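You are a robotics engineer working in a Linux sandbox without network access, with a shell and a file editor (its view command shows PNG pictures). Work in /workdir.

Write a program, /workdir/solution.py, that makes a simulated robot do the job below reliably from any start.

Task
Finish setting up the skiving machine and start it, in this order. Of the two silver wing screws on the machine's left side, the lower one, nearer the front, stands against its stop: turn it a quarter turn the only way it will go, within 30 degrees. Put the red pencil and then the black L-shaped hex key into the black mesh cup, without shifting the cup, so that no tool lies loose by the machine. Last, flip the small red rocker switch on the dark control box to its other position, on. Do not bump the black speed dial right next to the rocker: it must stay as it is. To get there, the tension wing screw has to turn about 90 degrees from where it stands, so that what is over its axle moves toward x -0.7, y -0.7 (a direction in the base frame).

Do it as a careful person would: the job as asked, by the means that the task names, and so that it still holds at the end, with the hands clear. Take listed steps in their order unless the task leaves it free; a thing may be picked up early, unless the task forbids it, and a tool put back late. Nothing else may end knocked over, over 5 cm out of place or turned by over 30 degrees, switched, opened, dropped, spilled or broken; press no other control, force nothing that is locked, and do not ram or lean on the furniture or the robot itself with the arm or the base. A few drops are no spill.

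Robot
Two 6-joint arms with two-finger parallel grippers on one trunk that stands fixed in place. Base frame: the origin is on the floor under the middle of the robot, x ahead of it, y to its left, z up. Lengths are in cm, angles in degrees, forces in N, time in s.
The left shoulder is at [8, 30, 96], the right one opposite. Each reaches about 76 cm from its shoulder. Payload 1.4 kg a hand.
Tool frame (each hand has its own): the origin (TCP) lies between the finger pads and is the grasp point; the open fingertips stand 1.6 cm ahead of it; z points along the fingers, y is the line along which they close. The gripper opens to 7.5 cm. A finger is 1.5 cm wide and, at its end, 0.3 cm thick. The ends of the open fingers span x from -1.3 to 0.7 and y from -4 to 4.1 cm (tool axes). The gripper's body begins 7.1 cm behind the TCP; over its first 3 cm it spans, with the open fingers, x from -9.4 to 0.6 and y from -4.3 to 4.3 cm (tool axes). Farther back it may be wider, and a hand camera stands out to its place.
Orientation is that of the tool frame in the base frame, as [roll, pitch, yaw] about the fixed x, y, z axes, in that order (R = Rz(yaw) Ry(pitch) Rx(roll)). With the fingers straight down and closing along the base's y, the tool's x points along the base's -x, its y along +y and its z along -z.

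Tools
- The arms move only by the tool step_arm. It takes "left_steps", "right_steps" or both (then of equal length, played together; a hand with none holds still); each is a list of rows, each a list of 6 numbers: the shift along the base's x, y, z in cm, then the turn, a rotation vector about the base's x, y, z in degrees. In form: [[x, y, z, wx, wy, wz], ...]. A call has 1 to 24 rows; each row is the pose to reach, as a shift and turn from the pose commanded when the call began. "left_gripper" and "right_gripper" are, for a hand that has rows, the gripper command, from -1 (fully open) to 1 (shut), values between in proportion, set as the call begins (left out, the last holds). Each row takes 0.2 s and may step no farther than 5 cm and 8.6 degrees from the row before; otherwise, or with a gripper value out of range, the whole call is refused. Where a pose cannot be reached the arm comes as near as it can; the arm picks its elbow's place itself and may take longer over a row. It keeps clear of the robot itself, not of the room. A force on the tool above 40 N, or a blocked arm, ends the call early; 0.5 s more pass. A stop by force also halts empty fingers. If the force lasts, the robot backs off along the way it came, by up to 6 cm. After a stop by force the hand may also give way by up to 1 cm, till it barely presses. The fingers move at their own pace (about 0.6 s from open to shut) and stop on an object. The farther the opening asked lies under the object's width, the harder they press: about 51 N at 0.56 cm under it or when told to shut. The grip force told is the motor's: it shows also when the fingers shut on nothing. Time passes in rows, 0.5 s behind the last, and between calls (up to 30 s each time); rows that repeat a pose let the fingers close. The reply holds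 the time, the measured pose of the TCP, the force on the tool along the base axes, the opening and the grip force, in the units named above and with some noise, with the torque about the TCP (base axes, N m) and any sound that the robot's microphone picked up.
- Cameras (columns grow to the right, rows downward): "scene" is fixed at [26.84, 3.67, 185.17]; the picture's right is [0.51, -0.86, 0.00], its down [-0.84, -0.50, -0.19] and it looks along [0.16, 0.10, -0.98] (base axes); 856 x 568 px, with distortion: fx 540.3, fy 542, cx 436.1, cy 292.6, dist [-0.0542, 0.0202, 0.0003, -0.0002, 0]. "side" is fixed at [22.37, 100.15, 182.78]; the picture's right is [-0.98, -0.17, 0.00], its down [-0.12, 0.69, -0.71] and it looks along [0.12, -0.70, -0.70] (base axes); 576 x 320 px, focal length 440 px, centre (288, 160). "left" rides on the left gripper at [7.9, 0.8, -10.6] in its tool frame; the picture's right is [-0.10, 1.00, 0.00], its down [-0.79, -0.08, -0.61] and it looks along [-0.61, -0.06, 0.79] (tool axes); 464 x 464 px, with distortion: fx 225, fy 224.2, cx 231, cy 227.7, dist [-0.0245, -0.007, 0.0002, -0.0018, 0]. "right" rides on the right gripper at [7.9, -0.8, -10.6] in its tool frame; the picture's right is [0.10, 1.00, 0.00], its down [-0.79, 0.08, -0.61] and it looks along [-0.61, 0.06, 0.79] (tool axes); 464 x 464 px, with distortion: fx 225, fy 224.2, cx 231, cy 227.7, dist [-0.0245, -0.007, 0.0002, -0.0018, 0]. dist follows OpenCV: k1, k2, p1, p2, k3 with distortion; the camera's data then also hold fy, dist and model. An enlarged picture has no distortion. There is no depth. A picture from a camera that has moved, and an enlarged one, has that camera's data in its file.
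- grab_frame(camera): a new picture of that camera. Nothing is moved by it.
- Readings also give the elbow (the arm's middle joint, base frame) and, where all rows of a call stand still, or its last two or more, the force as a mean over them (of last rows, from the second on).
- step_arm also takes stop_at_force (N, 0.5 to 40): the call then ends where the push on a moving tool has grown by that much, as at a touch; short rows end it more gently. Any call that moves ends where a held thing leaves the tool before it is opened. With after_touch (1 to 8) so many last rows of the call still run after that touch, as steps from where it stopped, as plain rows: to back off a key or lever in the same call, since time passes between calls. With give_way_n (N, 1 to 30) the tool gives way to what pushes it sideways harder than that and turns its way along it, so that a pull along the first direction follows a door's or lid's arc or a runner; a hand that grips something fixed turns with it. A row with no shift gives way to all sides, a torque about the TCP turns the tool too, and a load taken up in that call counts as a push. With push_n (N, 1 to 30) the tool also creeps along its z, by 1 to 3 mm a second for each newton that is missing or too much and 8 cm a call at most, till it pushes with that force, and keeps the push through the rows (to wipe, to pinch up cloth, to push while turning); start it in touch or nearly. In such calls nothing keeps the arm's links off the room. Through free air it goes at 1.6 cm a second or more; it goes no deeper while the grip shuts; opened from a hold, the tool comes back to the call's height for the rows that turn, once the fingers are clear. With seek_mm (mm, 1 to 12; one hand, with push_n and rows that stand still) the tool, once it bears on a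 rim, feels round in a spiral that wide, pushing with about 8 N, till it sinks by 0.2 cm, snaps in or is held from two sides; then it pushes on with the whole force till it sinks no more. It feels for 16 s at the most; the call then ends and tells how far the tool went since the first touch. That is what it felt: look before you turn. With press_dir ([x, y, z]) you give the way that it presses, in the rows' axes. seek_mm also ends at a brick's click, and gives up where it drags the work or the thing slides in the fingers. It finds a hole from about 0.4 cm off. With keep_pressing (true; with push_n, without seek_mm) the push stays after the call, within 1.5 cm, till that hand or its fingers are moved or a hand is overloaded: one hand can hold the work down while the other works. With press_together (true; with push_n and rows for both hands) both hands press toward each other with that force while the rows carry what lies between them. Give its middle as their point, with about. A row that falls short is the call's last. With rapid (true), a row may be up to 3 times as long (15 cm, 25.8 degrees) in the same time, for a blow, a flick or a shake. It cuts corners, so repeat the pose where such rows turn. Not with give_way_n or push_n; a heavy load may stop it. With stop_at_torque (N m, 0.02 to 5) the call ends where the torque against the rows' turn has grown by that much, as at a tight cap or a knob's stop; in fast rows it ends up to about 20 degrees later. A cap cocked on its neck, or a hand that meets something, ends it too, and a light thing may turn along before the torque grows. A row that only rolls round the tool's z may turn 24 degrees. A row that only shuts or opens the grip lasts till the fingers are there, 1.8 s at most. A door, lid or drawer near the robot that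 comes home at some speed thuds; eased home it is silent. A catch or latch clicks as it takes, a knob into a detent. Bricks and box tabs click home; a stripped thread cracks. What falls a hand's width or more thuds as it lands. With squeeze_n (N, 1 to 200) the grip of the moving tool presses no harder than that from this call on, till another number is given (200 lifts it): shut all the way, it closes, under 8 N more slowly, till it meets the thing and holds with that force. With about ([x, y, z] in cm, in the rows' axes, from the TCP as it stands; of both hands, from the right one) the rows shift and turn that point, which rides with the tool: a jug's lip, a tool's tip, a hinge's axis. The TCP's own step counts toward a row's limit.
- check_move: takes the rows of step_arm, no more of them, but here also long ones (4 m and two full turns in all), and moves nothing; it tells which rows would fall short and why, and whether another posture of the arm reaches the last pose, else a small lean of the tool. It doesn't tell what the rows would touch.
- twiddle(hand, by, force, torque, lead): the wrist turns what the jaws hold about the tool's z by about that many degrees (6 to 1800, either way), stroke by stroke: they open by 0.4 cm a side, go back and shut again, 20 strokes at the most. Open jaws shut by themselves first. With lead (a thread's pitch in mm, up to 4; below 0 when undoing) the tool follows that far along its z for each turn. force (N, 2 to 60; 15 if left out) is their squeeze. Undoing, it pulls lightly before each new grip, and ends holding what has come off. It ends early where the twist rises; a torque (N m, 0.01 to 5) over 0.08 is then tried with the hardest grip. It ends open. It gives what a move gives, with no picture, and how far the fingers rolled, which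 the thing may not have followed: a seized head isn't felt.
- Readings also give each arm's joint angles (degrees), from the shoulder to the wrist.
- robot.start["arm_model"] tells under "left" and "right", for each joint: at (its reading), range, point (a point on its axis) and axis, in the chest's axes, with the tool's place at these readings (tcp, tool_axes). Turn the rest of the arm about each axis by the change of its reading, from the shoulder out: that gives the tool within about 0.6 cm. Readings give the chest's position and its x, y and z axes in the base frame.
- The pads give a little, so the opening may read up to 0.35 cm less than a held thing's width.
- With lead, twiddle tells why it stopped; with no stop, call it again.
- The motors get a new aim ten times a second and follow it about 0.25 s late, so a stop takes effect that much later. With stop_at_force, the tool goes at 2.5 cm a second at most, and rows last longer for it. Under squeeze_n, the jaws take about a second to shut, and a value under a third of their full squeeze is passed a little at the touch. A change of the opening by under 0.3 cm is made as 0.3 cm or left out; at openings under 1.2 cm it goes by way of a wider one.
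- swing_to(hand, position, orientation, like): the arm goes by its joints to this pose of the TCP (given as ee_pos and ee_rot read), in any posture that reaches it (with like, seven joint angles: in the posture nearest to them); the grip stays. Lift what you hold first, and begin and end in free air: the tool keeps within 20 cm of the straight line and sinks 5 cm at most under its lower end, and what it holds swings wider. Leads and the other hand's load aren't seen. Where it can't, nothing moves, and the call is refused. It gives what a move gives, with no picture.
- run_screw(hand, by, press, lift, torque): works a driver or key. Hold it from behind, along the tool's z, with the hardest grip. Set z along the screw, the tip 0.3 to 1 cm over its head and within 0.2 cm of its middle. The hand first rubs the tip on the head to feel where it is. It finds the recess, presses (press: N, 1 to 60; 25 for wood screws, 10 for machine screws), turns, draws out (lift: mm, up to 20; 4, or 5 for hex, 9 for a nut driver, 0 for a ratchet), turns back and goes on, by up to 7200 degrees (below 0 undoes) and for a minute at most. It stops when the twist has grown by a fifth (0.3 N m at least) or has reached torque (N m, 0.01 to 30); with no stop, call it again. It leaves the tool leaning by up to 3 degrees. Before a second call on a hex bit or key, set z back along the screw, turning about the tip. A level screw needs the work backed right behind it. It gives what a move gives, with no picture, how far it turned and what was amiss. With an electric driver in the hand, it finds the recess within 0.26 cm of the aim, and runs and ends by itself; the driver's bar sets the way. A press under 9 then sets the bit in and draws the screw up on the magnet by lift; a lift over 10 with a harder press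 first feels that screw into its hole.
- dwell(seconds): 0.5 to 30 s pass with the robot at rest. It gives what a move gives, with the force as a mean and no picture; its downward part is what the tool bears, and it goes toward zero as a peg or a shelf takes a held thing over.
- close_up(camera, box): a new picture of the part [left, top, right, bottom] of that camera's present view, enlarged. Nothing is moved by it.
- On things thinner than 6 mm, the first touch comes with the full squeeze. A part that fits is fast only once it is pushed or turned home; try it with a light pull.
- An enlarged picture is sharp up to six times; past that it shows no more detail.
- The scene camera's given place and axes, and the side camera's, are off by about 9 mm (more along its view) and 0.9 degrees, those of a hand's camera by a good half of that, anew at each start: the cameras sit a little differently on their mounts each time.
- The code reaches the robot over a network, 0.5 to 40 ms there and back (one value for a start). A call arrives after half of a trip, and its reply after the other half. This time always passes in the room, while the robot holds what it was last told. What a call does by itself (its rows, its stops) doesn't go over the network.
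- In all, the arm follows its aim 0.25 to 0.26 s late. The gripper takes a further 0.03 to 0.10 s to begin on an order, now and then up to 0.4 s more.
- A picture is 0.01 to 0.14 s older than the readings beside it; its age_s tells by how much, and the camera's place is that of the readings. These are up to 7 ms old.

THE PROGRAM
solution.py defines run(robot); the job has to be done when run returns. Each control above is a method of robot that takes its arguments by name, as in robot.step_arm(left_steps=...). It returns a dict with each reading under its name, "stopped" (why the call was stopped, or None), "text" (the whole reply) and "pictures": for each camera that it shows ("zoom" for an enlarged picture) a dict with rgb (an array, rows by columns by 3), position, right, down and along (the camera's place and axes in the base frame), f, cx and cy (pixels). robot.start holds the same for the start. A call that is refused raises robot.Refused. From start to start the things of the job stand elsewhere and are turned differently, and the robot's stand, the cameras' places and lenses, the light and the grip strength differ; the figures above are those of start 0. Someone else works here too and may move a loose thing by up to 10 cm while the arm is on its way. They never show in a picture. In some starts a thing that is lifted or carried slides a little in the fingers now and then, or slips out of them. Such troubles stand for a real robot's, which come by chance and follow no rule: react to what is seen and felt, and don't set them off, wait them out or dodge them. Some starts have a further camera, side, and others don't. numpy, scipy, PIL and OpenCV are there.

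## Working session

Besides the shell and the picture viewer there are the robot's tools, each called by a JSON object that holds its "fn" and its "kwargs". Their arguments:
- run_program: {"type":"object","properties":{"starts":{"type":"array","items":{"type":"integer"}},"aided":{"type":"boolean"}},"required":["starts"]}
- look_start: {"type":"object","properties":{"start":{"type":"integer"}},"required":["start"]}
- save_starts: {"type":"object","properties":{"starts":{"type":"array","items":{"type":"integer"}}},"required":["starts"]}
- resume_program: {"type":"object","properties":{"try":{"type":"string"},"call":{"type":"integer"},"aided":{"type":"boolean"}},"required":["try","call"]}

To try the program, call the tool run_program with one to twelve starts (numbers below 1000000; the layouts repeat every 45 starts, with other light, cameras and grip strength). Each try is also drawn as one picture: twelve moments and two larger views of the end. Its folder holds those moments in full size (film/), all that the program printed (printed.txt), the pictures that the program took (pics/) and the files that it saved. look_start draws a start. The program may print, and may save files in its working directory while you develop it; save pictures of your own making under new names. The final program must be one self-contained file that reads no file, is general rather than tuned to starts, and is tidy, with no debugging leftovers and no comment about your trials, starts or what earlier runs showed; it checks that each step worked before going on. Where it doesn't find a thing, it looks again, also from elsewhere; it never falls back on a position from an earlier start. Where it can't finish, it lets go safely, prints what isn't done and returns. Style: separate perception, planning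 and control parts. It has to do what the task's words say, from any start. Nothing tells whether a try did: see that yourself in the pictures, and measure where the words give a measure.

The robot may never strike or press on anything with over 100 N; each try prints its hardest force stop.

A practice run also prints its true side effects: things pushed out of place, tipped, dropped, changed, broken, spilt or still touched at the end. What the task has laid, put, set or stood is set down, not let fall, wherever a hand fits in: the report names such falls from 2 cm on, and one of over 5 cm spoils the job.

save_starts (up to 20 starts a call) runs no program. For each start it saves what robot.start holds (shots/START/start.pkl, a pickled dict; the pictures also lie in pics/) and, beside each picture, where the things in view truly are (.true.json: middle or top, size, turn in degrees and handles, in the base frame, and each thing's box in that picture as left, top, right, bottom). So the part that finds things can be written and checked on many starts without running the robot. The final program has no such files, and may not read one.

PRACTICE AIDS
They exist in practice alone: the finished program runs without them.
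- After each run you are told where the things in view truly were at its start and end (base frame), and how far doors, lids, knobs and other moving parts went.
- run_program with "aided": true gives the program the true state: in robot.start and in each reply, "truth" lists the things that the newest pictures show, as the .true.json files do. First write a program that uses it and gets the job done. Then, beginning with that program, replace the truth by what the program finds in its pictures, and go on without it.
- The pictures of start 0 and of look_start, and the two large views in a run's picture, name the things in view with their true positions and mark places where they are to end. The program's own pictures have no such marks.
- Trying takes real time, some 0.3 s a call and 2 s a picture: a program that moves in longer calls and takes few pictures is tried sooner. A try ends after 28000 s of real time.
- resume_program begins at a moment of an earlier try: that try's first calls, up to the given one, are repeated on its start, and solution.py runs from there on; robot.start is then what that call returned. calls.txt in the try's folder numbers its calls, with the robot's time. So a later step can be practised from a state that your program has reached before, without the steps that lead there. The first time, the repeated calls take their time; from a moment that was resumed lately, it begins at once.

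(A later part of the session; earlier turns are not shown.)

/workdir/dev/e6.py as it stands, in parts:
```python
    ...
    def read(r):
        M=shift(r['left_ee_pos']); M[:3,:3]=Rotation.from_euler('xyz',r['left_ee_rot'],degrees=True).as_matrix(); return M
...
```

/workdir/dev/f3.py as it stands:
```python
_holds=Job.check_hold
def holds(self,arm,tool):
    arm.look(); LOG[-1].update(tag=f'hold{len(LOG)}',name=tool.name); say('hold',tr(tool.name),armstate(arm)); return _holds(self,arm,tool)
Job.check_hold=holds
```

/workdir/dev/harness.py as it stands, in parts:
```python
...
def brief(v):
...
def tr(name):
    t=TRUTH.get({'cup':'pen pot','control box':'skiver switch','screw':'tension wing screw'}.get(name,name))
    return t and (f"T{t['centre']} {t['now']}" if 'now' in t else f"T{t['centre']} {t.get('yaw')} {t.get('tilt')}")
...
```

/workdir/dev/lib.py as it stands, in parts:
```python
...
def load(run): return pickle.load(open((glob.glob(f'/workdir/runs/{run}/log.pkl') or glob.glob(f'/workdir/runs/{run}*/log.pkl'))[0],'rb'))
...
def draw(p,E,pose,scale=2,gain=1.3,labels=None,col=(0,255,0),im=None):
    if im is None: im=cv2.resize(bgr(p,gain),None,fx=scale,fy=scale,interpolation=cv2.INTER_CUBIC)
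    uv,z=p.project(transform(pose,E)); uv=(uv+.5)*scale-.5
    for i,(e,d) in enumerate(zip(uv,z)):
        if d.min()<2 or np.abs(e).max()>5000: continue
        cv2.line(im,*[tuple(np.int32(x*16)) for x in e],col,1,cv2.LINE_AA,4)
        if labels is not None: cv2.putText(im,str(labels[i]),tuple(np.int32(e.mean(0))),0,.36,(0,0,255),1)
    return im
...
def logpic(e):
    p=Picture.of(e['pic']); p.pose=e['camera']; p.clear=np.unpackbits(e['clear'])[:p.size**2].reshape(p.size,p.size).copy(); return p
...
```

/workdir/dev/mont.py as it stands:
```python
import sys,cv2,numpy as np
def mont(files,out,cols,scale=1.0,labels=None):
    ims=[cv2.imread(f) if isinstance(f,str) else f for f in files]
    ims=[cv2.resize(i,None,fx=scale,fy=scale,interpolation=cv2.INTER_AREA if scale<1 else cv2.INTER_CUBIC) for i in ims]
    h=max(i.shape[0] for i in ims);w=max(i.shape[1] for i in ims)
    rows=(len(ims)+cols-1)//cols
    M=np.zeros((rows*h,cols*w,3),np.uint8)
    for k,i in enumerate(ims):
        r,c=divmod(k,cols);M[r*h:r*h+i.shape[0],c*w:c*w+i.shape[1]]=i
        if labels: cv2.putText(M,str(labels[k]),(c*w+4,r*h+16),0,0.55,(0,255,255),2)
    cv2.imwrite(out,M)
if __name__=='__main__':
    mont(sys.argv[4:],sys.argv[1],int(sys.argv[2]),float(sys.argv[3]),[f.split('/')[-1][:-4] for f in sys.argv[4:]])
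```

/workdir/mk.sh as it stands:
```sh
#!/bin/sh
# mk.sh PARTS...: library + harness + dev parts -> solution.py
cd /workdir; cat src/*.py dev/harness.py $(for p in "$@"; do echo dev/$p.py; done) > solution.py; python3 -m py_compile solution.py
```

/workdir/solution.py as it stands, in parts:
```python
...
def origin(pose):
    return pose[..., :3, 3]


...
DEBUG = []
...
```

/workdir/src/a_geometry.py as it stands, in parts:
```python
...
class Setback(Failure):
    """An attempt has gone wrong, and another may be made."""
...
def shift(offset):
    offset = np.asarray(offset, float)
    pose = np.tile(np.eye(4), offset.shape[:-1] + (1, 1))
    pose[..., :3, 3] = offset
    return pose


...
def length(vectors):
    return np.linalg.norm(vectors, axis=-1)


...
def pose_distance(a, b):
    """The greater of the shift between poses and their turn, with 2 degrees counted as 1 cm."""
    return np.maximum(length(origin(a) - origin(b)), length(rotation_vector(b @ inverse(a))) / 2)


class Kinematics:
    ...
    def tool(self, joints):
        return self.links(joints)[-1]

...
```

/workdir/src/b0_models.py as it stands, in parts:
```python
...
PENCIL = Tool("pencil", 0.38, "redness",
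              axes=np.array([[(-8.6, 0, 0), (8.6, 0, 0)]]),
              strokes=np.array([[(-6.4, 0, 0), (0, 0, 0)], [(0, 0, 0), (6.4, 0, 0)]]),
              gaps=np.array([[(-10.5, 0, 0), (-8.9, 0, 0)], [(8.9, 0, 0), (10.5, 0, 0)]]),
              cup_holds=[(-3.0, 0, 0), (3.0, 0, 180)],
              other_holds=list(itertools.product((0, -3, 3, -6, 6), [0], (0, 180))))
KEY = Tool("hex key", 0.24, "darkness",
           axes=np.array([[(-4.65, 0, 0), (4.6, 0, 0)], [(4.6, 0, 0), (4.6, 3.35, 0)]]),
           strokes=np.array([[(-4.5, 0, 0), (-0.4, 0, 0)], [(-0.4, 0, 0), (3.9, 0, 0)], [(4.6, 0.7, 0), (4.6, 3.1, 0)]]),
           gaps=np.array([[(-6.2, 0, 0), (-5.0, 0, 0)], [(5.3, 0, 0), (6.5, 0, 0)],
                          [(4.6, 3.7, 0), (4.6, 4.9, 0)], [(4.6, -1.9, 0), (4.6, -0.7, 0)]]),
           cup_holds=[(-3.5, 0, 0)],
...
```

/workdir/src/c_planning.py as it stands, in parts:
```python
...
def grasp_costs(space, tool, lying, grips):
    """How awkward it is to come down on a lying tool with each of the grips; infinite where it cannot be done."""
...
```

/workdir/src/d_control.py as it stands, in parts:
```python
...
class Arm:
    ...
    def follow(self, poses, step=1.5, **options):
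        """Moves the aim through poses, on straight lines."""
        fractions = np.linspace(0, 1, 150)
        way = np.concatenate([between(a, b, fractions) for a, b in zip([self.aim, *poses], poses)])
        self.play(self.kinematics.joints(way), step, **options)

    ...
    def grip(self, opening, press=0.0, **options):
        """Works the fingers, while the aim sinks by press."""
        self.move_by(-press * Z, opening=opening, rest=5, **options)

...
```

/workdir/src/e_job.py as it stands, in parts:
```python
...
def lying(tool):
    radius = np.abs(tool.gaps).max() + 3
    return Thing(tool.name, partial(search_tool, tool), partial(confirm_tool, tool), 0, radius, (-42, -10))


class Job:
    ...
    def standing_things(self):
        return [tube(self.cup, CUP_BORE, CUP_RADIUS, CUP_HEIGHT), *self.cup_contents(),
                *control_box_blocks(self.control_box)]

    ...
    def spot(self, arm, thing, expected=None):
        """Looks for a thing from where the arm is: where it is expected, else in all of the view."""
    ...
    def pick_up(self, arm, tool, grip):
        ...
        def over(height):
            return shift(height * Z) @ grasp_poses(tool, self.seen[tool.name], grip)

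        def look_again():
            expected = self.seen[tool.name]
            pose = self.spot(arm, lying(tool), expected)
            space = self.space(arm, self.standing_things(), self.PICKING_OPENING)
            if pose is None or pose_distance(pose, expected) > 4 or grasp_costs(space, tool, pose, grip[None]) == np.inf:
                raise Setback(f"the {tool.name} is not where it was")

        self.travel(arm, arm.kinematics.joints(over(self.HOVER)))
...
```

{"fn": "run_program", "kwargs": {"starts": [0,19,8,1], "aided": true}}

```text
start 0: the program crashed; ended at 299 s after 157 calls; force stops 0; side effects: none; picture: runs/025_start0/film.png
truly, at the start (base frame, cm): tension wing screw middle [57.5, 49.8, 83.3], turned to -180.0 degrees (shut -180.0, open 180.0); pencil middle [30.2, 19.0, 78.4], turned -52.0 degrees; pen pot middle [58.3, -9.8, 82.9], turned 157.0 degrees; hex key middle [38.7, 3.9, 78.2], turned 4.0 degrees; skiver switch middle [74.6, 0.6, 83.1], turned to 9.0 degrees (shut 9.0, open -9.0); speed dial middle [78.1, -3.1, 83.4], turned to -45.0 degrees (shut -45.0, open 45.0); chestnut trial strip middle [37.8, 34.3, 78.1], turned -49.0 degrees; tan leather offcut middle [42.9, 25.9, 78.1], turned -15.0 degrees; roller tilt knob middle [48.5, 37.6, 82.9], turned to 0.0 degrees (shut -180.0, open 180.0); brown leather middle [53.6, 35.3, 87.9], turned to 0.6 degrees (shut 0.0, open 80.0); small knurled knob middle [54.2, 33.5, 83.9], turned to 0.0 degrees (shut -180.0, open 180.0); tan leather pocket middle [55.6, 37.3, 89.2], turned -45.0 degrees; tan leather pocket middle [29.3, 40.7, 78.4], turned -41.0 degrees; brown leather middle [27.3, 38.3, 78.4], turned to -0.0 degrees (shut 0.0, open 80.0); brown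 leather middle [31.3, 42.9, 78.4], turned to -0.0 degrees (shut 0.0, open 80.0); brown leather middle [57.5, 39.2, 90.4], turned to -0.5 degrees (shut 0.0, open 80.0)
truly, at the end (base frame, cm): tension wing screw middle [57.5, 49.8, 83.3], turned to -93.2 degrees (shut -180.0, open 180.0); pencil middle [56.5, -9.6, 85.6], turned -158.0 degrees; pen pot middle [58.3, -9.8, 82.9], turned 157.0 degrees; hex key middle [38.7, 3.9, 78.2], turned 4.0 degrees; skiver switch middle [74.6, 0.6, 83.1], turned to 9.0 degrees (shut 9.0, open -9.0); speed dial middle [78.1, -3.1, 83.4], turned to -45.0 degrees (shut -45.0, open 45.0); foot lift lever middle [57.7, 37.5, 103.7], turned to -0.0 degrees (shut 0.0, open 60.0); chestnut leather offcut middle [63.7, 7.1, 78.1], turned -95.0 degrees; thickness dial middle [65.8, 40.0, 108.0], turned to 0.0 degrees (shut -60.0, open 120.0); tan leather pocket middle [55.6, 37.3, 89.2], turned -45.0 degrees; brown leather middle [53.6, 35.3, 87.9], turned to 0.6 degrees (shut 0.0, open 80.0); brown leather middle [57.5, 39.2, 90.4], turned to -0.5 degrees (shut 0.0, open 80.0); presser foot middle [62.5, 38.1, 95.3], slid to 0.06 (shut 0.0, open 0.8); bench brush middle [87.8, -21.5, 79.8], turned -45.0 degrees; roller tilt knob middle [48.5, 37.6, 82.9], turned to 0.0 degrees (shut -180.0, open 180.0); tan leather pocket middle [29.3, 40.7, 78.4], turned -41.0 degrees
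truly, parts that move: tension wing screw turns from -180 (shut) to 180 (open) degrees: -180 at the start, -180 to -93.2 on the way, -93.2 at the end; skiver switch turns from 9 (shut) to -9 (open) degrees: 9 at the start, 9 to 9 on the way, 9 at the end; speed dial turns from -45 (shut) to 45 (open) degrees: -45 at the start, -45 to -45 on the way, -45 at the end; roller tilt knob turns from -180 (shut) to 180 (open) degrees: 0 at the start, 0 to 0 on the way, 0 at the end; brown leather turns from 0 (shut) to 80 (open) degrees: 0.6 at the start, 0.6 to 0.6 on the way, 0.6 at the end; small knurled knob turns from -180 (shut) to 180 (open) degrees: 0 at the start, 0 to 0 on the way, 0 at the end; brown leather turns from 0 (shut) to 80 (open) degrees: -0 at the start, -0 to -0 on the way, 0 at the end; brown leather turns from 0 (shut) to 80 (open) degrees: -0 at the start, -0 to -0 on the way, 0 at the end
Traceback (most recent call last):
  File "solution.py", line 1839, in run
    try: (main if 'main' in globals() else _run)(Spy(robot))
         ~~~~~~~~~~~~~~~~~~~~~~~~~~~~~~~~~~~~~~~^^^^^^^^^^^^
  File "solution.py", line 1796, in run
    action()
    ~~~~~~^^
  File "solution.py", line 1857, in g
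    try: r=f(self,*a,**k)
           ~^^^^^^^^^^^^^
  File "solution.py", line 1727, in put_away
    if self.look_into_cup(tool):
       ~~~~~~~~~~~~~~~~~~^^^^^^
  File "solution.py", line 1860, in g
    if extra or not enter: say(name,*(() if enter else map(brief,a[:2])),'=',brief(r),extra(self,a,r,n) if extra else '')
                                                                                      ~~~~~^^^^^^^^^^^^
  File "solution.py", line 1868, in <lambda>
    traced(Job,'look_into_cup',lambda s,a,r,n:f"{brief(DEBUG[n:])} {brief(s.leaning)}")
                                                                          ^^^^^^^^^
AttributeError: 'Job' object has no attribute 'leaning'

start 19: the program crashed; ended at 309 s after 157 calls; force stops 0; side effects: none; picture: runs/025_start19/film.png
truly, at the start (base frame, cm): tension wing screw middle [75.9, 9.5, 83.3], turned to -180.0 degrees (shut -180.0, open 180.0); pencil middle [29.1, 6.0, 78.4], turned 93.0 degrees; pen pot middle [30.6, -22.3, 82.9], turned -29.0 degrees; hex key middle [21.4, -10.8, 78.2], turned 40.0 degrees; skiver switch middle [53.2, -37.3, 83.1], turned to 9.0 degrees (shut 9.0, open -9.0); speed dial middle [53.0, -42.4, 83.4], turned to -45.0 degrees (shut -45.0, open 45.0); brown leather middle [46.4, 22.8, 78.4], turned to -0.0 degrees (shut 0.0, open 80.0); tan leather pocket middle [49.5, 23.0, 78.4], turned -86.0 degrees; chestnut leather offcut middle [51.4, -25.0, 78.1], turned -140.0 degrees; brown leather middle [52.5, 23.2, 78.4], turned to -0.0 degrees (shut 0.0, open 80.0); brown leather middle [56.5, 23.9, 78.4], turned to -0.0 degrees (shut 0.0, open 80.0); chestnut leather pocket middle [59.5, 23.5, 78.4], turned -97.0 degrees; chestnut trial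 strip middle [51.0, 12.5, 78.1], turned -94.0 degrees; brown leather middle [62.5, 23.1, 78.4], turned to -0.0 degrees (shut 0.0, open 80.0); gridded work mat middle [59.5, 43.5, 78.1], turned -90.0 degrees; spindle feed knob middle [60.8, -15.5, 80.8], turned to 0.0 degrees (shut -180.0, open 180.0)
truly, at the end (base frame, cm): tension wing screw middle [75.9, 9.5, 83.3], turned to -94.1 degrees (shut -180.0, open 180.0); pencil middle [31.6, -20.9, 85.5], turned -99.0 degrees; pen pot middle [30.6, -22.3, 82.9], turned -29.0 degrees; hex key middle [21.4, -10.8, 78.2], turned 40.0 degrees; skiver switch middle [53.2, -37.3, 83.1], turned to 9.0 degrees (shut 9.0, open -9.0); speed dial middle [53.0, -42.4, 83.4], turned to -45.0 degrees (shut -45.0, open 45.0); chestnut leather offcut middle [51.4, -25.0, 78.1], turned -140.0 degrees; spindle feed knob middle [60.8, -15.5, 80.8], turned to 0.0 degrees (shut -180.0, open 180.0); wide knurled knob middle [61.2, -9.8, 81.3], turned to 0.0 degrees (shut -180.0, open 180.0); tan leather offcut middle [49.9, 3.0, 78.1], turned -60.0 degrees; small knurled knob middle [62.0, 0.4, 83.9], turned to 0.0 degrees (shut -180.0, open 180.0); brown leather middle [62.9, 2.0, 87.9], turned to 0.6 degrees (shut 0.0, open 80.0); hand wheel middle [70.0, -32.0, 84.6], turned to 0.0 degrees (shut 0.0, open 360.0); tan leather pocket middle [65.7, 2.0, 89.2], turned -90.0 degrees; foot lift lever middle [67.3, 0.7, 103.7], turned to -0.0 degrees (shut 0.0, open 60.0)
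truly, parts that move: tension wing screw turns from -180 (shut) to 180 (open) degrees: -180 at the start, -180 to -94.1 on the way, -94.1 at the end; skiver switch turns from 9 (shut) to -9 (open) degrees: 9 at the start, 9 to 9 on the way, 9 at the end; speed dial turns from -45 (shut) to 45 (open) degrees: -45 at the start, -45 to -45 on the way, -45 at the end; brown leather turns from 0 (shut) to 80 (open) degrees: -0 at the start, -0 to -0 on the way, -0 at the end; brown leather turns from 0 (shut) to 80 (open) degrees: -0 at the start, -0 to -0 on the way, -0 at the end; brown leather turns from 0 (shut) to 80 (open) degrees: -0 at the start, -0 to -0 on the way, -0 at the end; brown leather turns from 0 (shut) to 80 (open) degrees: -0 at the start, -0 to -0 on the way, -0 at the end; spindle feed knob turns from -180 (shut) to 180 (open) degrees: 0 at the start, 0 to 0 on the way, 0 at the end
Traceback (most recent call last):
  File "solution.py", line 1839, in run
    try: (main if 'main' in globals() else _run)(Spy(robot))
         ~~~~~~~~~~~~~~~~~~~~~~~~~~~~~~~~~~~~~~~^^^^^^^^^^^^
  File "solution.py", line 1796, in run
    action()
    ~~~~~~^^
  File "solution.py", line 1857, in g
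    try: r=f(self,*a,**k)
           ~^^^^^^^^^^^^^
  File "solution.py", line 1727, in put_away
    if self.look_into_cup(tool):
       ~~~~~~~~~~~~~~~~~~^^^^^^
  File "solution.py", line 1860, in g
    if extra or not enter: say(name,*(() if enter else map(brief,a[:2])),'=',brief(r),extra(self,a,r,n) if extra else '')
                                                                                      ~~~~~^^^^^^^^^^^^
  File "solution.py", line 1868, in <lambda>
    traced(Job,'look_into_cup',lambda s,a,r,n:f"{brief(DEBUG[n:])} {brief(s.leaning)}")
                                                                          ^^^^^^^^^
AttributeError: 'Job' object has no attribute 'leaning'

start 8: the program crashed; ended at 316 s after 161 calls; force stops 0; side effects: none; picture: runs/025_start8/film.png
truly, at the start (base frame, cm): tension wing screw middle [75.9, 9.5, 83.3], turned to -180.0 degrees (shut -180.0, open 180.0); pencil middle [44.4, -12.9, 78.4], turned -19.0 degrees; pen pot middle [44.4, -35.7, 82.9], turned 41.0 degrees; hex key middle [22.4, -19.7, 78.2], turned -44.0 degrees; skiver switch middle [53.2, -37.3, 83.1], turned to 9.0 degrees (shut 9.0, open -9.0); speed dial middle [53.0, -42.4, 83.4], turned to -45.0 degrees (shut -45.0, open 45.0); brown leather middle [46.4, 22.8, 78.4], turned to -0.0 degrees (shut 0.0, open 80.0); tan leather pocket middle [49.5, 23.0, 78.4], turned -86.0 degrees; brown leather middle [52.5, 23.2, 78.4], turned to -0.0 degrees (shut 0.0, open 80.0); brown leather middle [56.5, 23.9, 78.4], turned to -0.0 degrees (shut 0.0, open 80.0); chestnut leather pocket middle [59.5, 23.5, 78.4], turned -97.0 degrees; chestnut trial strip middle [51.0, 12.5, 78.1], turned -94.0 degrees; brown leather middle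 [62.5, 23.1, 78.4], turned to -0.0 degrees (shut 0.0, open 80.0); gridded work mat middle [59.5, 43.5, 78.1], turned -90.0 degrees; chestnut leather offcut middle [55.0, -31.8, 78.1], turned -142.0 degrees; tan back panel middle [62.8, 39.5, 78.4], turned -88.0 degrees
truly, at the end (base frame, cm): tension wing screw middle [75.9, 9.5, 83.3], turned to -75.0 degrees (shut -180.0, open 180.0); pencil middle [43.8, -37.1, 85.5], turned 70.0 degrees; pen pot middle [44.4, -35.7, 82.9], turned 41.0 degrees; hex key middle [22.4, -19.7, 78.2], turned -44.0 degrees; skiver switch middle [53.2, -37.3, 83.1], turned to 9.0 degrees (shut 9.0, open -9.0); speed dial middle [53.0, -42.4, 83.4], turned to -45.0 degrees (shut -45.0, open 45.0); chestnut leather offcut middle [55.0, -31.8, 78.1], turned -142.0 degrees; burnishing wheel middle [63.0, -55.8, 87.5], turned to 0.0 degrees (shut 0.0, open 360.0); hand wheel middle [70.0, -32.0, 84.6], turned to 0.0 degrees (shut 0.0, open 360.0); spindle feed knob middle [60.8, -15.5, 80.8], turned to 0.0 degrees (shut -180.0, open 180.0); bench brush middle [46.9, -62.3, 79.8], turned -90.0 degrees; wide knurled knob middle [61.2, -9.8, 81.3], turned to 0.0 degrees (shut -180.0, open 180.0); burnisher switch middle [54.5, -65.0, 81.7], turned to 9.0 degrees (shut 9.0, open -9.0); tan leather offcut middle [53.5, -4.1, 78.1], turned -60.0 degrees; bare spindle middle [70.0, -7.0, 84.6], turned to 0.0 degrees (shut 0.0, open 360.0); skiving machine cord middle [77.5, -46.9, 78.6]
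truly, parts that move: tension wing screw turns from -180 (shut) to 180 (open) degrees: -180 at the start, -180 to -75 on the way, -75 at the end; skiver switch turns from 9 (shut) to -9 (open) degrees: 9 at the start, 9 to 9 on the way, 9 at the end; speed dial turns from -45 (shut) to 45 (open) degrees: -45 at the start, -45 to -45 on the way, -45 at the end; brown leather turns from 0 (shut) to 80 (open) degrees: -0 at the start, -0 to -0 on the way, -0 at the end; brown leather turns from 0 (shut) to 80 (open) degrees: -0 at the start, -0 to -0 on the way, -0 at the end; brown leather turns from 0 (shut) to 80 (open) degrees: -0 at the start, -0 to -0 on the way, -0 at the end; brown leather turns from 0 (shut) to 80 (open) degrees: -0 at the start, -0 to -0 on the way, -0 at the end; spindle feed knob turns from -180 (shut) to 180 (open) degrees: 0 at the start, 0 to 0 on the way, 0 at the end
Traceback (most recent call last):
  File "solution.py", line 1839, in run
    try: (main if 'main' in globals() else _run)(Spy(robot))
         ~~~~~~~~~~~~~~~~~~~~~~~~~~~~~~~~~~~~~~~^^^^^^^^^^^^
  File "solution.py", line 1796, in run
    action()
    ~~~~~~^^
  File "solution.py", line 1857, in g
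    try: r=f(self,*a,**k)
           ~^^^^^^^^^^^^^
  File "solution.py", line 1727, in put_away
    if self.look_into_cup(tool):
       ~~~~~~~~~~~~~~~~~~^^^^^^
  File "solution.py", line 1860, in g
    if extra or not enter: say(name,*(() if enter else map(brief,a[:2])),'=',brief(r),extra(self,a,r,n) if extra else '')
                                                                                      ~~~~~^^^^^^^^^^^^
  File "solution.py", line 1868, in <lambda>
    traced(Job,'look_into_cup',lambda s,a,r,n:f"{brief(DEBUG[n:])} {brief(s.leaning)}")
                                                                          ^^^^^^^^^
AttributeError: 'Job' object has no attribute 'leaning'

start 1: the program crashed; ended at 322 s after 170 calls; force stops 0; side effects: none; picture: runs/025_start1/film.png
truly, at the start (base frame, cm): tension wing screw middle [75.9, 14.5, 83.3], turned to -180.0 degrees (shut -180.0, open 180.0); pencil middle [26.2, 15.5, 78.4], turned -24.0 degrees; pen pot middle [33.7, -24.2, 82.9], turned -158.0 degrees; hex key middle [20.3, 0.9, 78.2], turned -101.0 degrees; skiver switch middle [53.2, -32.3, 83.1], turned to 9.0 degrees (shut 9.0, open -9.0); speed dial middle [53.0, -37.4, 83.4], turned to -45.0 degrees (shut -45.0, open 45.0); brown leather middle [46.4, 27.8, 78.4], turned to -0.0 degrees (shut 0.0, open 80.0); tan leather pocket middle [49.5, 28.0, 78.4], turned -86.0 degrees; chestnut leather offcut middle [45.3, -20.0, 78.1], turned -140.0 degrees; brown leather middle [52.5, 28.2, 78.4], turned to -0.0 degrees (shut 0.0, open 80.0); brown leather middle [56.5, 28.9, 78.4], turned to -0.0 degrees (shut 0.0, open 80.0); chestnut trial strip middle [51.0, 17.5, 78.1], turned -94.0 degrees; chestnut leather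 pocket middle [59.5, 28.5, 78.4], turned -97.0 degrees; tan leather offcut middle [43.8, 8.0, 78.1], turned -60.0 degrees; brown leather middle [62.5, 28.1, 78.4], turned to -0.0 degrees (shut 0.0, open 80.0); roller tilt knob middle [60.9, 12.3, 82.9], turned to 0.0 degrees (shut -180.0, open 180.0)
truly, at the end (base frame, cm): tension wing screw middle [75.9, 14.5, 83.3], turned to -86.7 degrees (shut -180.0, open 180.0); pencil middle [33.0, -22.8, 85.6], turned 117.0 degrees; pen pot middle [33.7, -24.2, 82.9], turned -158.0 degrees; hex key middle [20.3, 0.9, 78.2], turned -101.0 degrees; skiver switch middle [53.2, -32.3, 83.1], turned to 9.0 degrees (shut 9.0, open -9.0); speed dial middle [53.0, -37.4, 83.4], turned to -45.0 degrees (shut -45.0, open 45.0); chestnut leather offcut middle [45.3, -20.0, 78.1], turned -140.0 degrees; spindle feed knob middle [60.8, -10.5, 80.8], turned to 0.0 degrees (shut -180.0, open 180.0); wide knurled knob middle [61.2, -4.8, 81.3], turned to 0.0 degrees (shut -180.0, open 180.0); tan leather offcut middle [43.8, 8.0, 78.1], turned -60.0 degrees; hand wheel middle [70.0, -27.0, 84.6], turned to 0.0 degrees (shut 0.0, open 360.0); burnishing wheel middle [63.0, -50.8, 87.5], turned to 0.0 degrees (shut 0.0, open 360.0); bench brush middle [46.9, -57.3, 79.8], turned -90.0 degrees; small knurled knob middle [62.0, 5.4, 83.9], turned to 0.0 degrees (shut -180.0, open 180.0); brown leather middle [46.5, 27.8, 78.4], turned to 0.0 degrees (shut 0.0, open 80.0); burnisher switch middle [54.5, -60.0, 81.7], turned to 9.0 degrees (shut 9.0, open -9.0)
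truly, parts that move: tension wing screw turns from -180 (shut) to 180 (open) degrees: -180 at the start, -180 to -86.7 on the way, -86.7 at the end; skiver switch turns from 9 (shut) to -9 (open) degrees: 9 at the start, 9 to 9 on the way, 9 at the end; speed dial turns from -45 (shut) to 45 (open) degrees: -45 at the start, -45 to -45 on the way, -45 at the end; brown leather turns from 0 (shut) to 80 (open) degrees: -0 at the start, -0 to -0 on the way, -0 at the end; brown leather turns from 0 (shut) to 80 (open) degrees: -0 at the start, -0 to -0 on the way, 0 at the end; brown leather turns from 0 (shut) to 80 (open) degrees: -0 at the start, -0 to -0 on the way, -0 at the end; brown leather turns from 0 (shut) to 80 (open) degrees: -0 at the start, -0 to -0 on the way, 0 at the end; roller tilt knob turns from -180 (shut) to 180 (open) degrees: 0 at the start, 0 to 0 on the way, 0 at the end
Traceback (most recent call last):
  File "solution.py", line 1839, in run
    try: (main if 'main' in globals() else _run)(Spy(robot))
         ~~~~~~~~~~~~~~~~~~~~~~~~~~~~~~~~~~~~~~~^^^^^^^^^^^^
  File "solution.py", line 1796, in run
    action()
    ~~~~~~^^
  File "solution.py", line 1857, in g
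    try: r=f(self,*a,**k)
           ~^^^^^^^^^^^^^
  File "solution.py", line 1727, in put_away
    if self.look_into_cup(tool):
       ~~~~~~~~~~~~~~~~~~^^^^^^
  File "solution.py", line 1860, in g
    if extra or not enter: say(name,*(() if enter else map(brief,a[:2])),'=',brief(r),extra(self,a,r,n) if extra else '')
                                                                                      ~~~~~^^^^^^^^^^^^
  File "solution.py", line 1868, in <lambda>
    traced(Job,'look_into_cup',lambda s,a,r,n:f"{brief(DEBUG[n:])} {brief(s.leaning)}")
                                                                          ^^^^^^^^^
AttributeError: 'Job' object has no attribute 'leaning'
```

```bash
cd /workdir && grep -n "leaning" dev/harness.py dev/f3.py solution.py | cut -c1-150; wc -l dev/harness.py dev/f3.py
```

```text
dev/harness.py:67:traced(Job,'look_into_cup',lambda s,a,r,n:f"{brief(DEBUG[n:])} {brief(s.leaning)}")
solution.py:696:    """Whether the upper part of the hex key is seen through the cup's mouth, leaning on its wall."""
solution.py:712:def find_leaning_pencil(views):
solution.py:1554:        views, leaning, is_seen = [], None, False
solution.py:1559:                leaning = find_leaning_pencil(views)
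solution.py:1560:                is_seen = leaning is not None if tool is PENCIL else is_seen or shows_key_in(*views[-1])
solution.py:1563:        self.in_cup = [] if leaning is None else tool_blocks(PENCIL, leaning)
solution.py:1868:traced(Job,'look_into_cup',lambda s,a,r,n:f"{brief(DEBUG[n:])} {brief(s.leaning)}")
  96 dev/harness.py
   4 dev/f3.py
 100 total
```

```bash
cd /workdir && python3 - <<'E'
p='dev/harness.py'; s=open(p).read()
a='''f"{brief(DEBUG[n:])} {brief(s.leaning)}")'''
assert a in s
s=s.replace(a,'''f"{brief([d for d in DEBUG[n:] if not isinstance(d,Fit)])} {brief(s.in_cup and origin(s.in_cup[0].pose))} {tr('pencil')} {tr('cup')}")''')
open(p,'w').write(s)
E
./mk.sh f3; grep -c "s.leaning" solution.py; python3 -m pyflakes solution.py 2>&1 | head
```

```text
0
python3.13: No module named pyflakes
```

{"fn": "run_program", "kwargs": {"starts": [0], "aided": true}}

```text
start 0: the program ran to its end; ended at 532 s after 284 calls; force stops 0; side effects: none; picture: runs/026_start0/film.png
truly, at the start (base frame, cm): tension wing screw middle [57.5, 49.8, 83.3], turned to -180.0 degrees (shut -180.0, open 180.0); pencil middle [30.2, 19.0, 78.4], turned -52.0 degrees; pen pot middle [58.3, -9.8, 82.9], turned 157.0 degrees; hex key middle [38.7, 3.9, 78.2], turned 4.0 degrees; skiver switch middle [74.6, 0.6, 83.1], turned to 9.0 degrees (shut 9.0, open -9.0); speed dial middle [78.1, -3.1, 83.4], turned to -45.0 degrees (shut -45.0, open 45.0); chestnut trial strip middle [37.8, 34.3, 78.1], turned -49.0 degrees; tan leather offcut middle [42.9, 25.9, 78.1], turned -15.0 degrees; roller tilt knob middle [48.5, 37.6, 82.9], turned to 0.0 degrees (shut -180.0, open 180.0); brown leather middle [53.6, 35.3, 87.9], turned to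 0.6 degrees (shut 0.0, open 80.0); small knurled knob middle [54.2, 33.5, 83.9], turned to 0.0 degrees (shut -180.0, open 180.0); tan leather pocket middle [55.6, 37.3, 89.2], turned -45.0 degrees; tan leather pocket middle [29.3, 40.7, 78.4], turned -41.0 degrees; brown leather middle [27.3, 38.3, 78.4], turned to -0.0 degrees (shut 0.0, open 80.0); brown leather middle [31.3, 42.9, 78.4], turned to -0.0 degrees (shut 0.0, open 80.0); brown leather middle [57.5, 39.2, 90.4], turned to -0.5 degrees (shut 0.0, open 80.0)
truly, at the end (base frame, cm): tension wing screw middle [57.5, 49.8, 83.3], turned to -93.3 degrees (shut -180.0, open 180.0); pencil middle [58.5, -11.3, 85.7], turned -116.0 degrees; pen pot middle [58.7, -9.5, 82.9], turned 156.0 degrees; hex key middle [58.7, -9.3, 82.1], turned 131.0 degrees; skiver switch middle [74.6, 0.7, 83.1], turned to -9.0 degrees (shut 9.0, open -9.0); speed dial middle [78.1, -3.1, 83.4], turned to -45.0 degrees (shut -45.0, open 45.0); foot lift lever middle [57.7, 37.5, 103.7], turned to -0.0 degrees (shut 0.0, open 60.0); thickness dial middle [65.8, 40.0, 108.0], turned to 0.0 degrees (shut -60.0, open 120.0); tan leather pocket middle [55.6, 37.3, 89.2], turned -45.0 degrees; brown leather middle [53.6, 35.3, 87.9], turned to 0.6 degrees (shut 0.0, open 80.0); brown leather middle [57.5, 39.2, 90.4], turned to -0.5 degrees (shut 0.0, open 80.0); presser foot middle [62.5, 38.1, 95.3], slid to 0.06 (shut 0.0, open 0.8); roller tilt knob middle [48.5, 37.6, 82.9], turned to 0.0 degrees (shut -180.0, open 180.0); tan leather pocket middle [29.3, 40.7, 78.4], turned -41.0 degrees; brown leather middle [31.3, 42.9, 78.4], turned to 0.0 degrees (shut 0.0, open 80.0); brown leather middle [27.3, 38.3, 78.4], turned to 0.0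 degrees (shut 0.0, open 80.0)
truly, parts that move: tension wing screw turns from -180 (shut) to 180 (open) degrees: -180 at the start, -180 to -93.3 on the way, -93.3 at the end; skiver switch turns from 9 (shut) to -9 (open) degrees: 9 at the start, -9 to 9 on the way, -9 at the end; speed dial turns from -45 (shut) to 45 (open) degrees: -45 at the start, -45 to -45 on the way, -45 at the end; roller tilt knob turns from -180 (shut) to 180 (open) degrees: 0 at the start, 0 to 0 on the way, 0 at the end; brown leather turns from 0 (shut) to 80 (open) degrees: 0.6 at the start, 0.6 to 0.6 on the way, 0.6 at the end; small knurled knob turns from -180 (shut) to 180 (open) degrees: 0 at the start, 0 to 0 on the way, 0 at the end; brown leather turns from 0 (shut) to 80 (open) degrees: -0 at the start, -0 to -0 on the way, 0 at the end; brown leather turns from 0 (shut) to 80 (open) degrees: -0 at the start, -0 to -0 on the way, 0 at the end
All done.
```

```bash
cd /workdir && sed -n '/put_away pencil/,$p' runs/026_start0/trace.txt | cut -c1-210
```

```text
89  > put_away pencil
93   spot L pencil = <[31.5 19.2 78.4] -49> (0.96 0.98) T[30.2, 19.0, 78.4] -52.0 0
95   spot L pencil = <[31.4 19.7 78.4] -48> (0.98) T[30.2, 19.0, 78.4] -52.0 0
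98   spot R cup = <[60.3 -7.9 78.3] 0> (76/0.84) T[58.3, -9.8, 82.9] 157.0 0
98   plan_handling pencil = (L [  3.   0. 180.  10.   0.   0.] None 0.06) 
98   > pick_up L pencil [  3.   0. 180.  10.   0.   0.]
101    spot L pencil = <[31.  19.8 78.4] -49> (0.99) T[30.2, 19.0, 78.4] -52.0 0
103    spot L pencil = <[31.7 23.2 78.4] -50> (0.90) T[29.0, 25.0, 78.4] -51.0 0
106    come_down L <[33.8 20.7 79.5] 130> = None <[33.8 20.7 79.9] 130> aim-[-0.1  0.3  0.1] w3.28 F[ 0.5 -0.1 -0.2]
108    hold T[29.0, 24.9, 78.4] -53.0 0 <[33.8 20.5 79.8] 130> aim-[-0.1  0.5 -0.5] w0.62 F[ 1.2 -0.2  4.4]
110    hold T[28.9, 25.0, 87.7] -53.0 1 <[33.7 20.6 89.2] 130> aim-[0.  0.3 0.8] w0.62 F[ 1.1 -0.4 -2. ]
110   > insert L pencil
114    spot L cup = <[59.7 -8.  78.9] 0> (51/0.54) T[58.3, -9.8, 82.9] 157.0 0
115    hold T[55.2, -4.5, 93.6] -132.0 29 <[51.8 -7.6 94.4] 56> aim-[ 0.1 -0.2 -0.3] w0.62 F[-3.1  4.  -0.2]
115     insertion (<[59.6 -9.1 91.9] 97> 11.34 0.00) dip 21.0 gap 0.5
118     hold T[58.5, -10.6, 96.7] -102.0 78 <[ 59.4  -9.  104.2] 96> aim-[ 0.2 -0.1 -1. ] w0.62 F[ 0.3 -0.9  2.3]
121     hold T[58.5, -10.6, 90.9] -99.0 77 <[59.6 -9.2 98.5] 97> aim-[-0.   0.  -0.1] w0.62 F[ 3.7 -1.5  1.4]
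124     hold T[58.5, -10.6, 89.1] -101.0 78 <[59.6 -9.2 96.6] 96> aim-[-0.   0.  -0.8] w0.62 F[1.2 0.6 1.8]
129     STOP stopped in row 5 (left hand): the arm was blocked; the commanded pose is now the measured one <[ 60.1 -10.   94.4] 85> aim-[0. 0. 0.] w0.56 F[ 0.1 -0.8  1.3]
129     !! lower_into_cup stopped in row 5 (left hand): the arm was blocked; the commanded pose is now the measured one
129    !! insert stopped in row 5 (left hand): the arm was blocked; the commanded pose is now the measured one
129   setback stopped in row 5 (left hand): the arm was blocked; the commanded pose is now the measured one
129   > recover L pencil
130    > lay_down L pencil <[31.7 23.2 78.4] -50>
134     hold T[29.4, 24.6, 89.7] -53.0 21 <[34.  20.4 90.7] 130> aim-[-0.2  0.3 -0.2] w0.56 F[-0.9  0.2  0.3]
137     come_down L <[33.8 20.7 79.5] 130> = None <[33.7 20.6 80. ] 130> aim-[-0.   0.3  0. ] w0.56 F[-0.4 -0.4  1.6]
143   spot L pencil = <[30.1 25.8 78.4] -50> (0.99) T[29.1, 25.2, 78.4] -53.0 0
146   spot L pencil = <[30.1 26.3 78.4] -53> (0.98) T[29.1, 25.2, 78.4] -53.0 0
149   spot R cup = <[60.5 -7.7 78.3] 0> (77/0.86) T[58.6, -9.5, 82.9] 157.0 0
149   plan_handling pencil = (L [  3.   0. 180.  20.   0.   0.] None 0.00) 
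149   > pick_up L pencil [  3.   0. 180.  20.   0.   0.]
152    spot L pencil = <[29.7 25.9 78.4] -51> (0.99) T[29.1, 25.2, 78.4] -53.0 0
154    spot L pencil = <[29.8 25.8 78.4] -52> (0.99) T[29.1, 25.2, 78.4] -53.0 0
156    come_down L <[31.9 23.1 79.4] 128> = None <[31.9 23.1 79.9] 128> aim-[-0. -0. -0.] w3.19 F[ 1.2 -0.6  0.4]
158    hold T[29.2, 25.3, 78.4] -54.0 0 <[31.9 23.1 79.9] 128> aim-[-0.  -0.  -0.7] w0.62 F[-0.2  0.4  3.4]
160    hold T[29.1, 25.3, 87.7] -54.0 1 <[31.8 23.2 89.2] 128> aim-[ 0.1 -0.2  0.5] w0.62 F[ 0.3 -0.2 -2. ]
160   > insert L pencil
164    spot L cup = <[60.1 -7.9 79. ] 0> (51/0.55) T[58.6, -9.5, 82.9] 157.0 0
165    hold T[53.6, -6.4, 92.2] -150.0 26 <[51.6 -6.4 93.7] 42> aim-[ 0.1 -0.2 -0.2] w0.62 F[-2.8  5.6 -1.2]
165     insertion (<[58.7 -8.4 92. ] 114> 11.37 0.00) dip 27.0 gap 0.4
168     hold T[57.9, -10.4, 98.6] -103.0 81 <[ 58.6  -8.4 103.2] 114> aim-[0.1 0.  0.2] w0.62 F[-4.3  2.9 -1.7]
171     hold T[57.9, -10.3, 94.4] -101.0 81 <[58.7 -8.5 99.1] 114> aim-[0.1 0.1 0.7] w0.62 F[ 4.2 -4.3  1.1]
174     hold T[58.0, -10.3, 92.2] -104.0 82 <[58.7 -8.4 96.8] 114> aim-[ 0.1  0.1 -0.1] w0.62 F[ 2.7 -2.7  1.8]
178     hold T[57.9, -10.1, 87.4] -104.0 82 <[58.7 -8.3 91.9] 114> aim-[ 0.   0.1 -0.9] w0.62 F[ 0.2 -1.   1.8]
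179    lower_into_cup L pencil = True ((13/0.87 [ 0.2 -0.1 -0. ]) (15/0.79 [ 0.2  0.  -0. ]) (28/0.90 [ 0.5 -0.2 -0.2]))
187    spot R cup = <[60.3 -7.7 78. ] 0> (68/0.73) T[58.6, -9.6, 82.9] 156.0 0
192    spot R cup = <[60.3 -7.9 78.2] 0> (75/0.82) T[58.6, -9.6, 82.9] 156.0 0
193   look_into_cup pencil = True (0.97 0.79) [-0.  -1.7  7.5] T[58.1, -11.1, 85.6] -99.0 69 T[58.6, -9.6, 82.9] 156.0 0
193  > put_away hex key
198   spot L hex key = <[40.3  3.3 78.2] 8> (0.98 0.99) T[38.7, 3.9, 78.2] 4.0 0
200   spot L hex key = <[40.   3.2 78.2] 7> (0.99) T[38.7, 3.9, 78.2] 4.0 0
204   spot R cup = <[60.6 -7.7 78.3] 0> (68/0.76) T[58.6, -9.6, 82.9] 156.0 0
204   plan_handling hex key = (L [-3.5  0.   0.  20.  14.   0. ] None 2.08) 
204   > pick_up L hex key [-3.5  0.   0.  20.  14.   0. ]
208    spot L hex key = <[39.8  2.8 78.2] 7> (0.99) T[38.7, 3.9, 78.2] 4.0 0
210    spot L hex key = <[39.8  2.9 78.2] 7> (0.98) T[38.7, 3.9, 78.2] 4.0 0
212    come_down L <[35.9  2.2 79.4] 21> = None <[35.8  2.2 80.1] 22> aim-[ 0.1  0.  -0.1] w3.19 F[-1.4  0.8  0.3]
214    hold T[38.5, 4.0, 78.4] 19.0 5 <[36.1  1.8 80.2] 22> aim-[-0.2  0.4 -0.8] w0.42 F[-1.1  1.5  2.3]
216    hold T[38.1, 4.6, 87.1] 18.0 7 <[35.8  2.5 88.9] 21> aim-[ 0.1 -0.3  0.7] w0.42 F[-0.1 -1.1 -1.6]
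216   > insert L hex key
220    spot L cup = <[60.1 -7.9 78.9] 0> (50/0.54) T[58.6, -9.6, 82.9] 156.0 0
221    hold T[53.8, -5.2, 91.4] 29.0 16 <[51.9 -6.7 93.8] 44> aim-[-0.  -0.2 -0.3] w0.42 F[-3.8  4.9 -1.6]
221     insertion (<[58.  -7.4 90.6] 162> 9.70 2.27) dip 25.0 gap 2.1
225     hold T[57.1, -9.9, 95.0] 84.0 88 <[ 57.8  -7.4 100.5] 162> aim-[ 0.4  0.2 -0.1] w0.39 F[-5.8  6.  -1.5]
228     hold T[57.0, -9.9, 91.7] 86.0 85 <[58.  -7.5 97.2] 161> aim-[0.2 0.3 0.8] w0.39 F[ 3.8 -5.3  0.4]
231     hold T[57.0, -9.7, 89.1] 86.0 85 <[58.  -7.4 94.6] 162> aim-[0.2 0.2 0.8] w0.39 F[ 5.  -5.5  0.6]
237     hold T[57.0, -9.3, 85.0] 83.0 85 <[57.9 -7.4 90.4] 162> aim-[ 0.1  0.1 -0.4] w0.39 F[-2.2  2.6  1. ]
238    lower_into_cup L hex key = True ((8/0.53 [ 0.  -0.2 -0. ]) (12/0.55 [ 0.4 -0.1 -0.2]) (19/0.68 [ 0.5 -0.1 -0.2]) (18/0.60 [ 0.3 -0.3  0.2]))
246    spot R cup = <[60.2 -7.7 78.2] 0> (71/0.77) T[58.7, -9.5, 82.9] 156.0 0
249    spot R cup = <[60.5 -8.  78.2] 0> (72/0.81) T[58.7, -9.5, 82.9] 156.0 0
250   look_into_cup hex key = True (0.99 0.96 0.95) [-0.1 -1.8  7.5] T[58.5, -11.3, 85.7] -116.0 81 T[58.7, -9.5, 82.9] 156.0 0
250  > press_rocker
250   plan_press L = (<[75.9  4.3 85.2] 60> 1.86) dip 23
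250   plan_press R = None None
255   spot L control box = <[76.2  2.6 78.6] 48> (51/0.61) T[74.6, 0.6, 83.1] 9.0
255   plan_press L = (<[76.4  4.5 85.2] 58> 1.90) dip 26
261   spot L control box = <[76.1  3.  78.8] 48> (56/0.74) T[74.6, 0.6, 83.1] 9.0
264   spot L control box = <[76.3  2.7 78.4] 47> (34/0.64) T[74.6, 0.6, 83.1] 9.0
266   press <[76.7  4.5 85.4] 59> aim-[-0.3  0.1 -1.7] w0.0 F[-9.2  3.6  3.3]
267   press <[76.8  4.4 85.4] 59> aim-[-0.7  0.3 -3.2] w0.0 F[-2.5  1.6  2.2]
268   press <[76.8  4.5 85.3] 59> aim-[-1.2  0.5 -4.6] w0.0 F[ 1.2 -0.1  3.2]
269   press <[76.8  4.5 85.2] 59> aim-[-1.7  0.7 -6. ] w0.0 F[ 1.1 -0.6  5.6]
270   press <[76.7  4.4 85.1] 59> aim-[-2.3  0.9 -7.3] w0.0 F[-1.   1.   6.8]
271   press <[76.7  4.5 84.7] 58> aim-[-2.8  1.1 -8.3] w0.0 F[-5.   1.3  6.7]
271   heard: click
272   STOP stopped in row 8 (left hand): the arm was blocked (hand on something outside); the commanded pose is now the measured one <[77.   4.5 85.6] 59> aim-[0. 0. 0.] w0.0 F[ 1.7 -0.8 -0.9]
273   press <[76.8  4.5 85.1] 59> aim-[-0.4  0.1 -1.4] w0.0 F[-0.1 -0.8  1.7]
280   spot L control box = <[76.4  3.  78.5] 47> (50/0.60) T[74.6, 0.7, 83.1] -9.0
281  look_at_rocker = 9 (0.32 12.80) T[74.6, 0.7, 83.1] -9.0
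284  END cpu 48 t 532.3
```

```bash
cd /workdir && cat > dev/t33.py <<'E'
from lib import *
run=sys.argv[1]; L=load(run); ims=[];tags=[]
for i,e in enumerate(L):
    if e['tag'].startswith('hold') and e.get('hold') and (len(sys.argv)<5 or str(i+1) in sys.argv[4:]):
        p=logpic(e); tool=PENCIL if e['name']=='pencil' else KEY
        im=draw(p,tool.axes+(0,0,0),e['tool']@shift((0,1,0))@e['hold'][2],scale=1)
        ims.append(im); tags.append(str(i+1))
mont(ims,'/workdir/v/a.png',int(sys.argv[2]),float(sys.argv[3]),tags)
E
python3 dev/t33.py 026_start0 4 0.8 110 115 121 134 160 165 171 178 216 221 228 237
```

```text
(no output)
```

View /workdir/v/a.png

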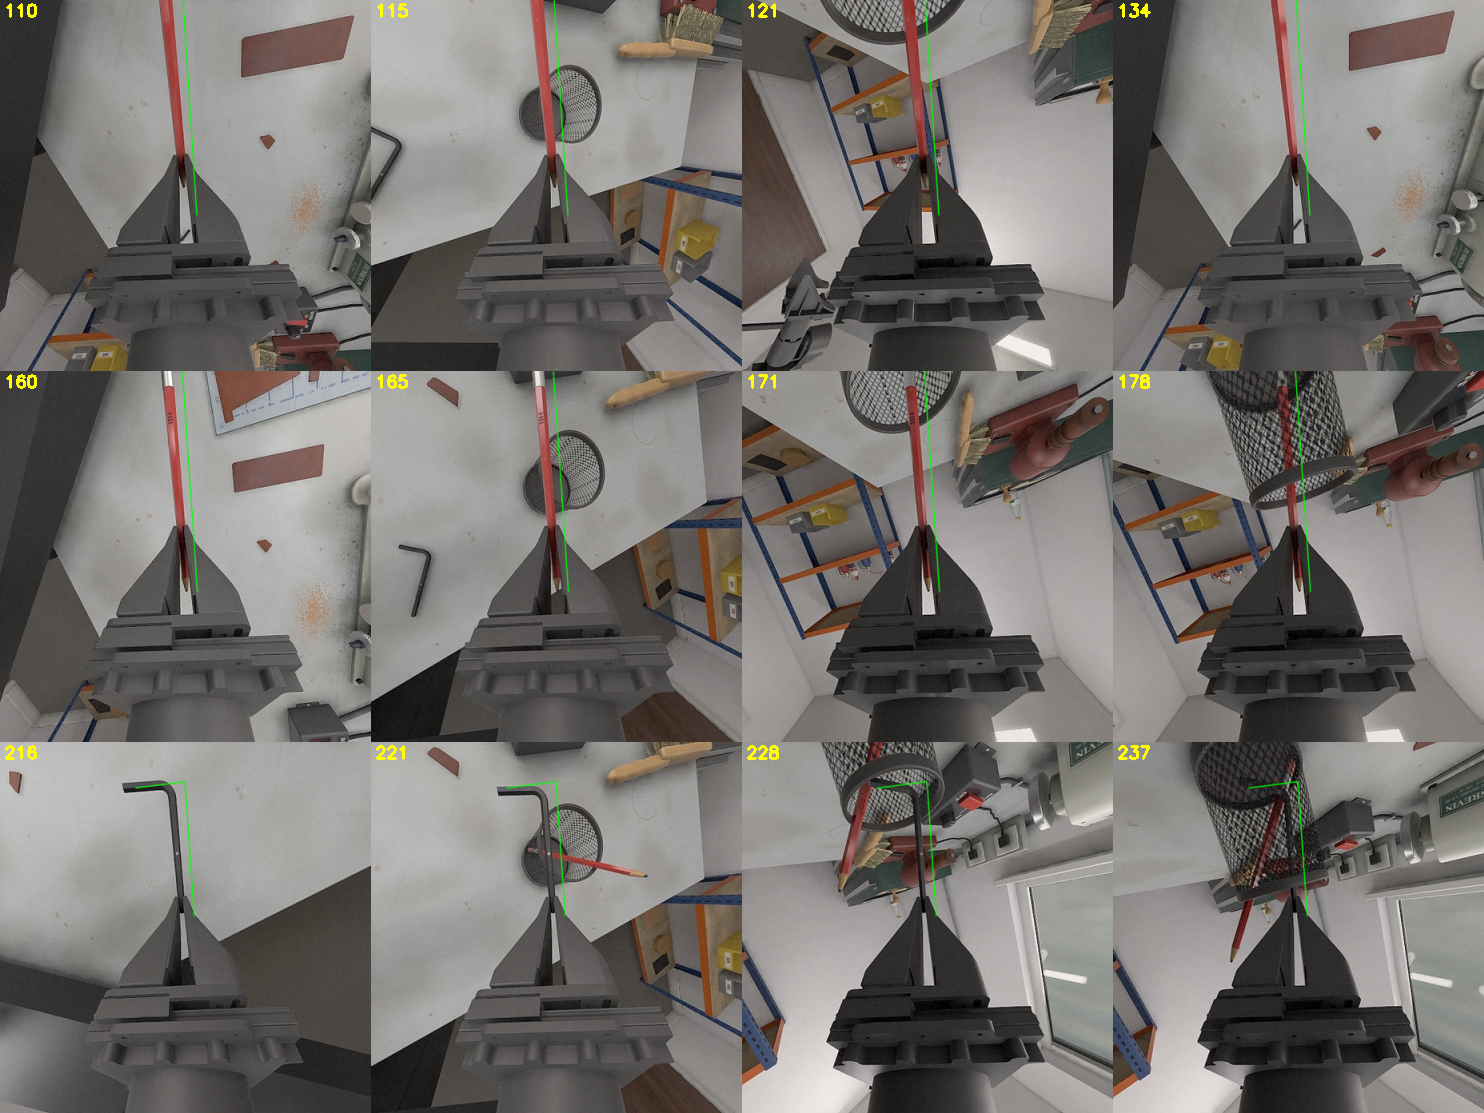

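```bash
cd /workdir && python3 - <<'E'
p='src/e_job.py'; s=open(p).read()
def rep(a,b):
    global s
    assert s.count(a)==1,a
    s=s.replace(a,b)
rep('''        def look_again():
            expected = self.seen[tool.name]
            pose = self.spot(arm, lying(tool), expected)
            space = self.space(arm, self.standing_things(), self.PICKING_OPENING)
            if pose is None or pose_distance(pose, expected) > 4 or grasp_costs(space, tool, pose, grip[None]) == np.inf:
                raise Setback(f"the {tool.name} is not where it was")
''','''        def look_again(leeway):
            expected = self.seen[tool.name]
            pose = self.spot(arm, lying(tool), expected)
            if pose is None or pose_distance(pose, expected) > 4 or length(origin(pose) - origin(expected)) > leeway:
                raise Setback(f"the {tool.name} is not where it was")
            space = self.space(arm, self.standing_things(), self.PICKING_OPENING)
            if grasp_costs(space, tool, pose, grip[None]) == np.inf:
                raise Setback(f"the {arm.hand} hand has no room at the {tool.name}")
''')
rep('''        look_again()
        arm.follow([over(4.5)], opening=self.PICKING_OPENING)
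        look_again()
''','''        look_again(4)
        arm.follow([over(4.5)], opening=self.PICKING_OPENING)
        look_again(1.5)
''')
open(p,'w').write(s)
E
./mk.sh f3 && echo ok
```

```text
ok
```

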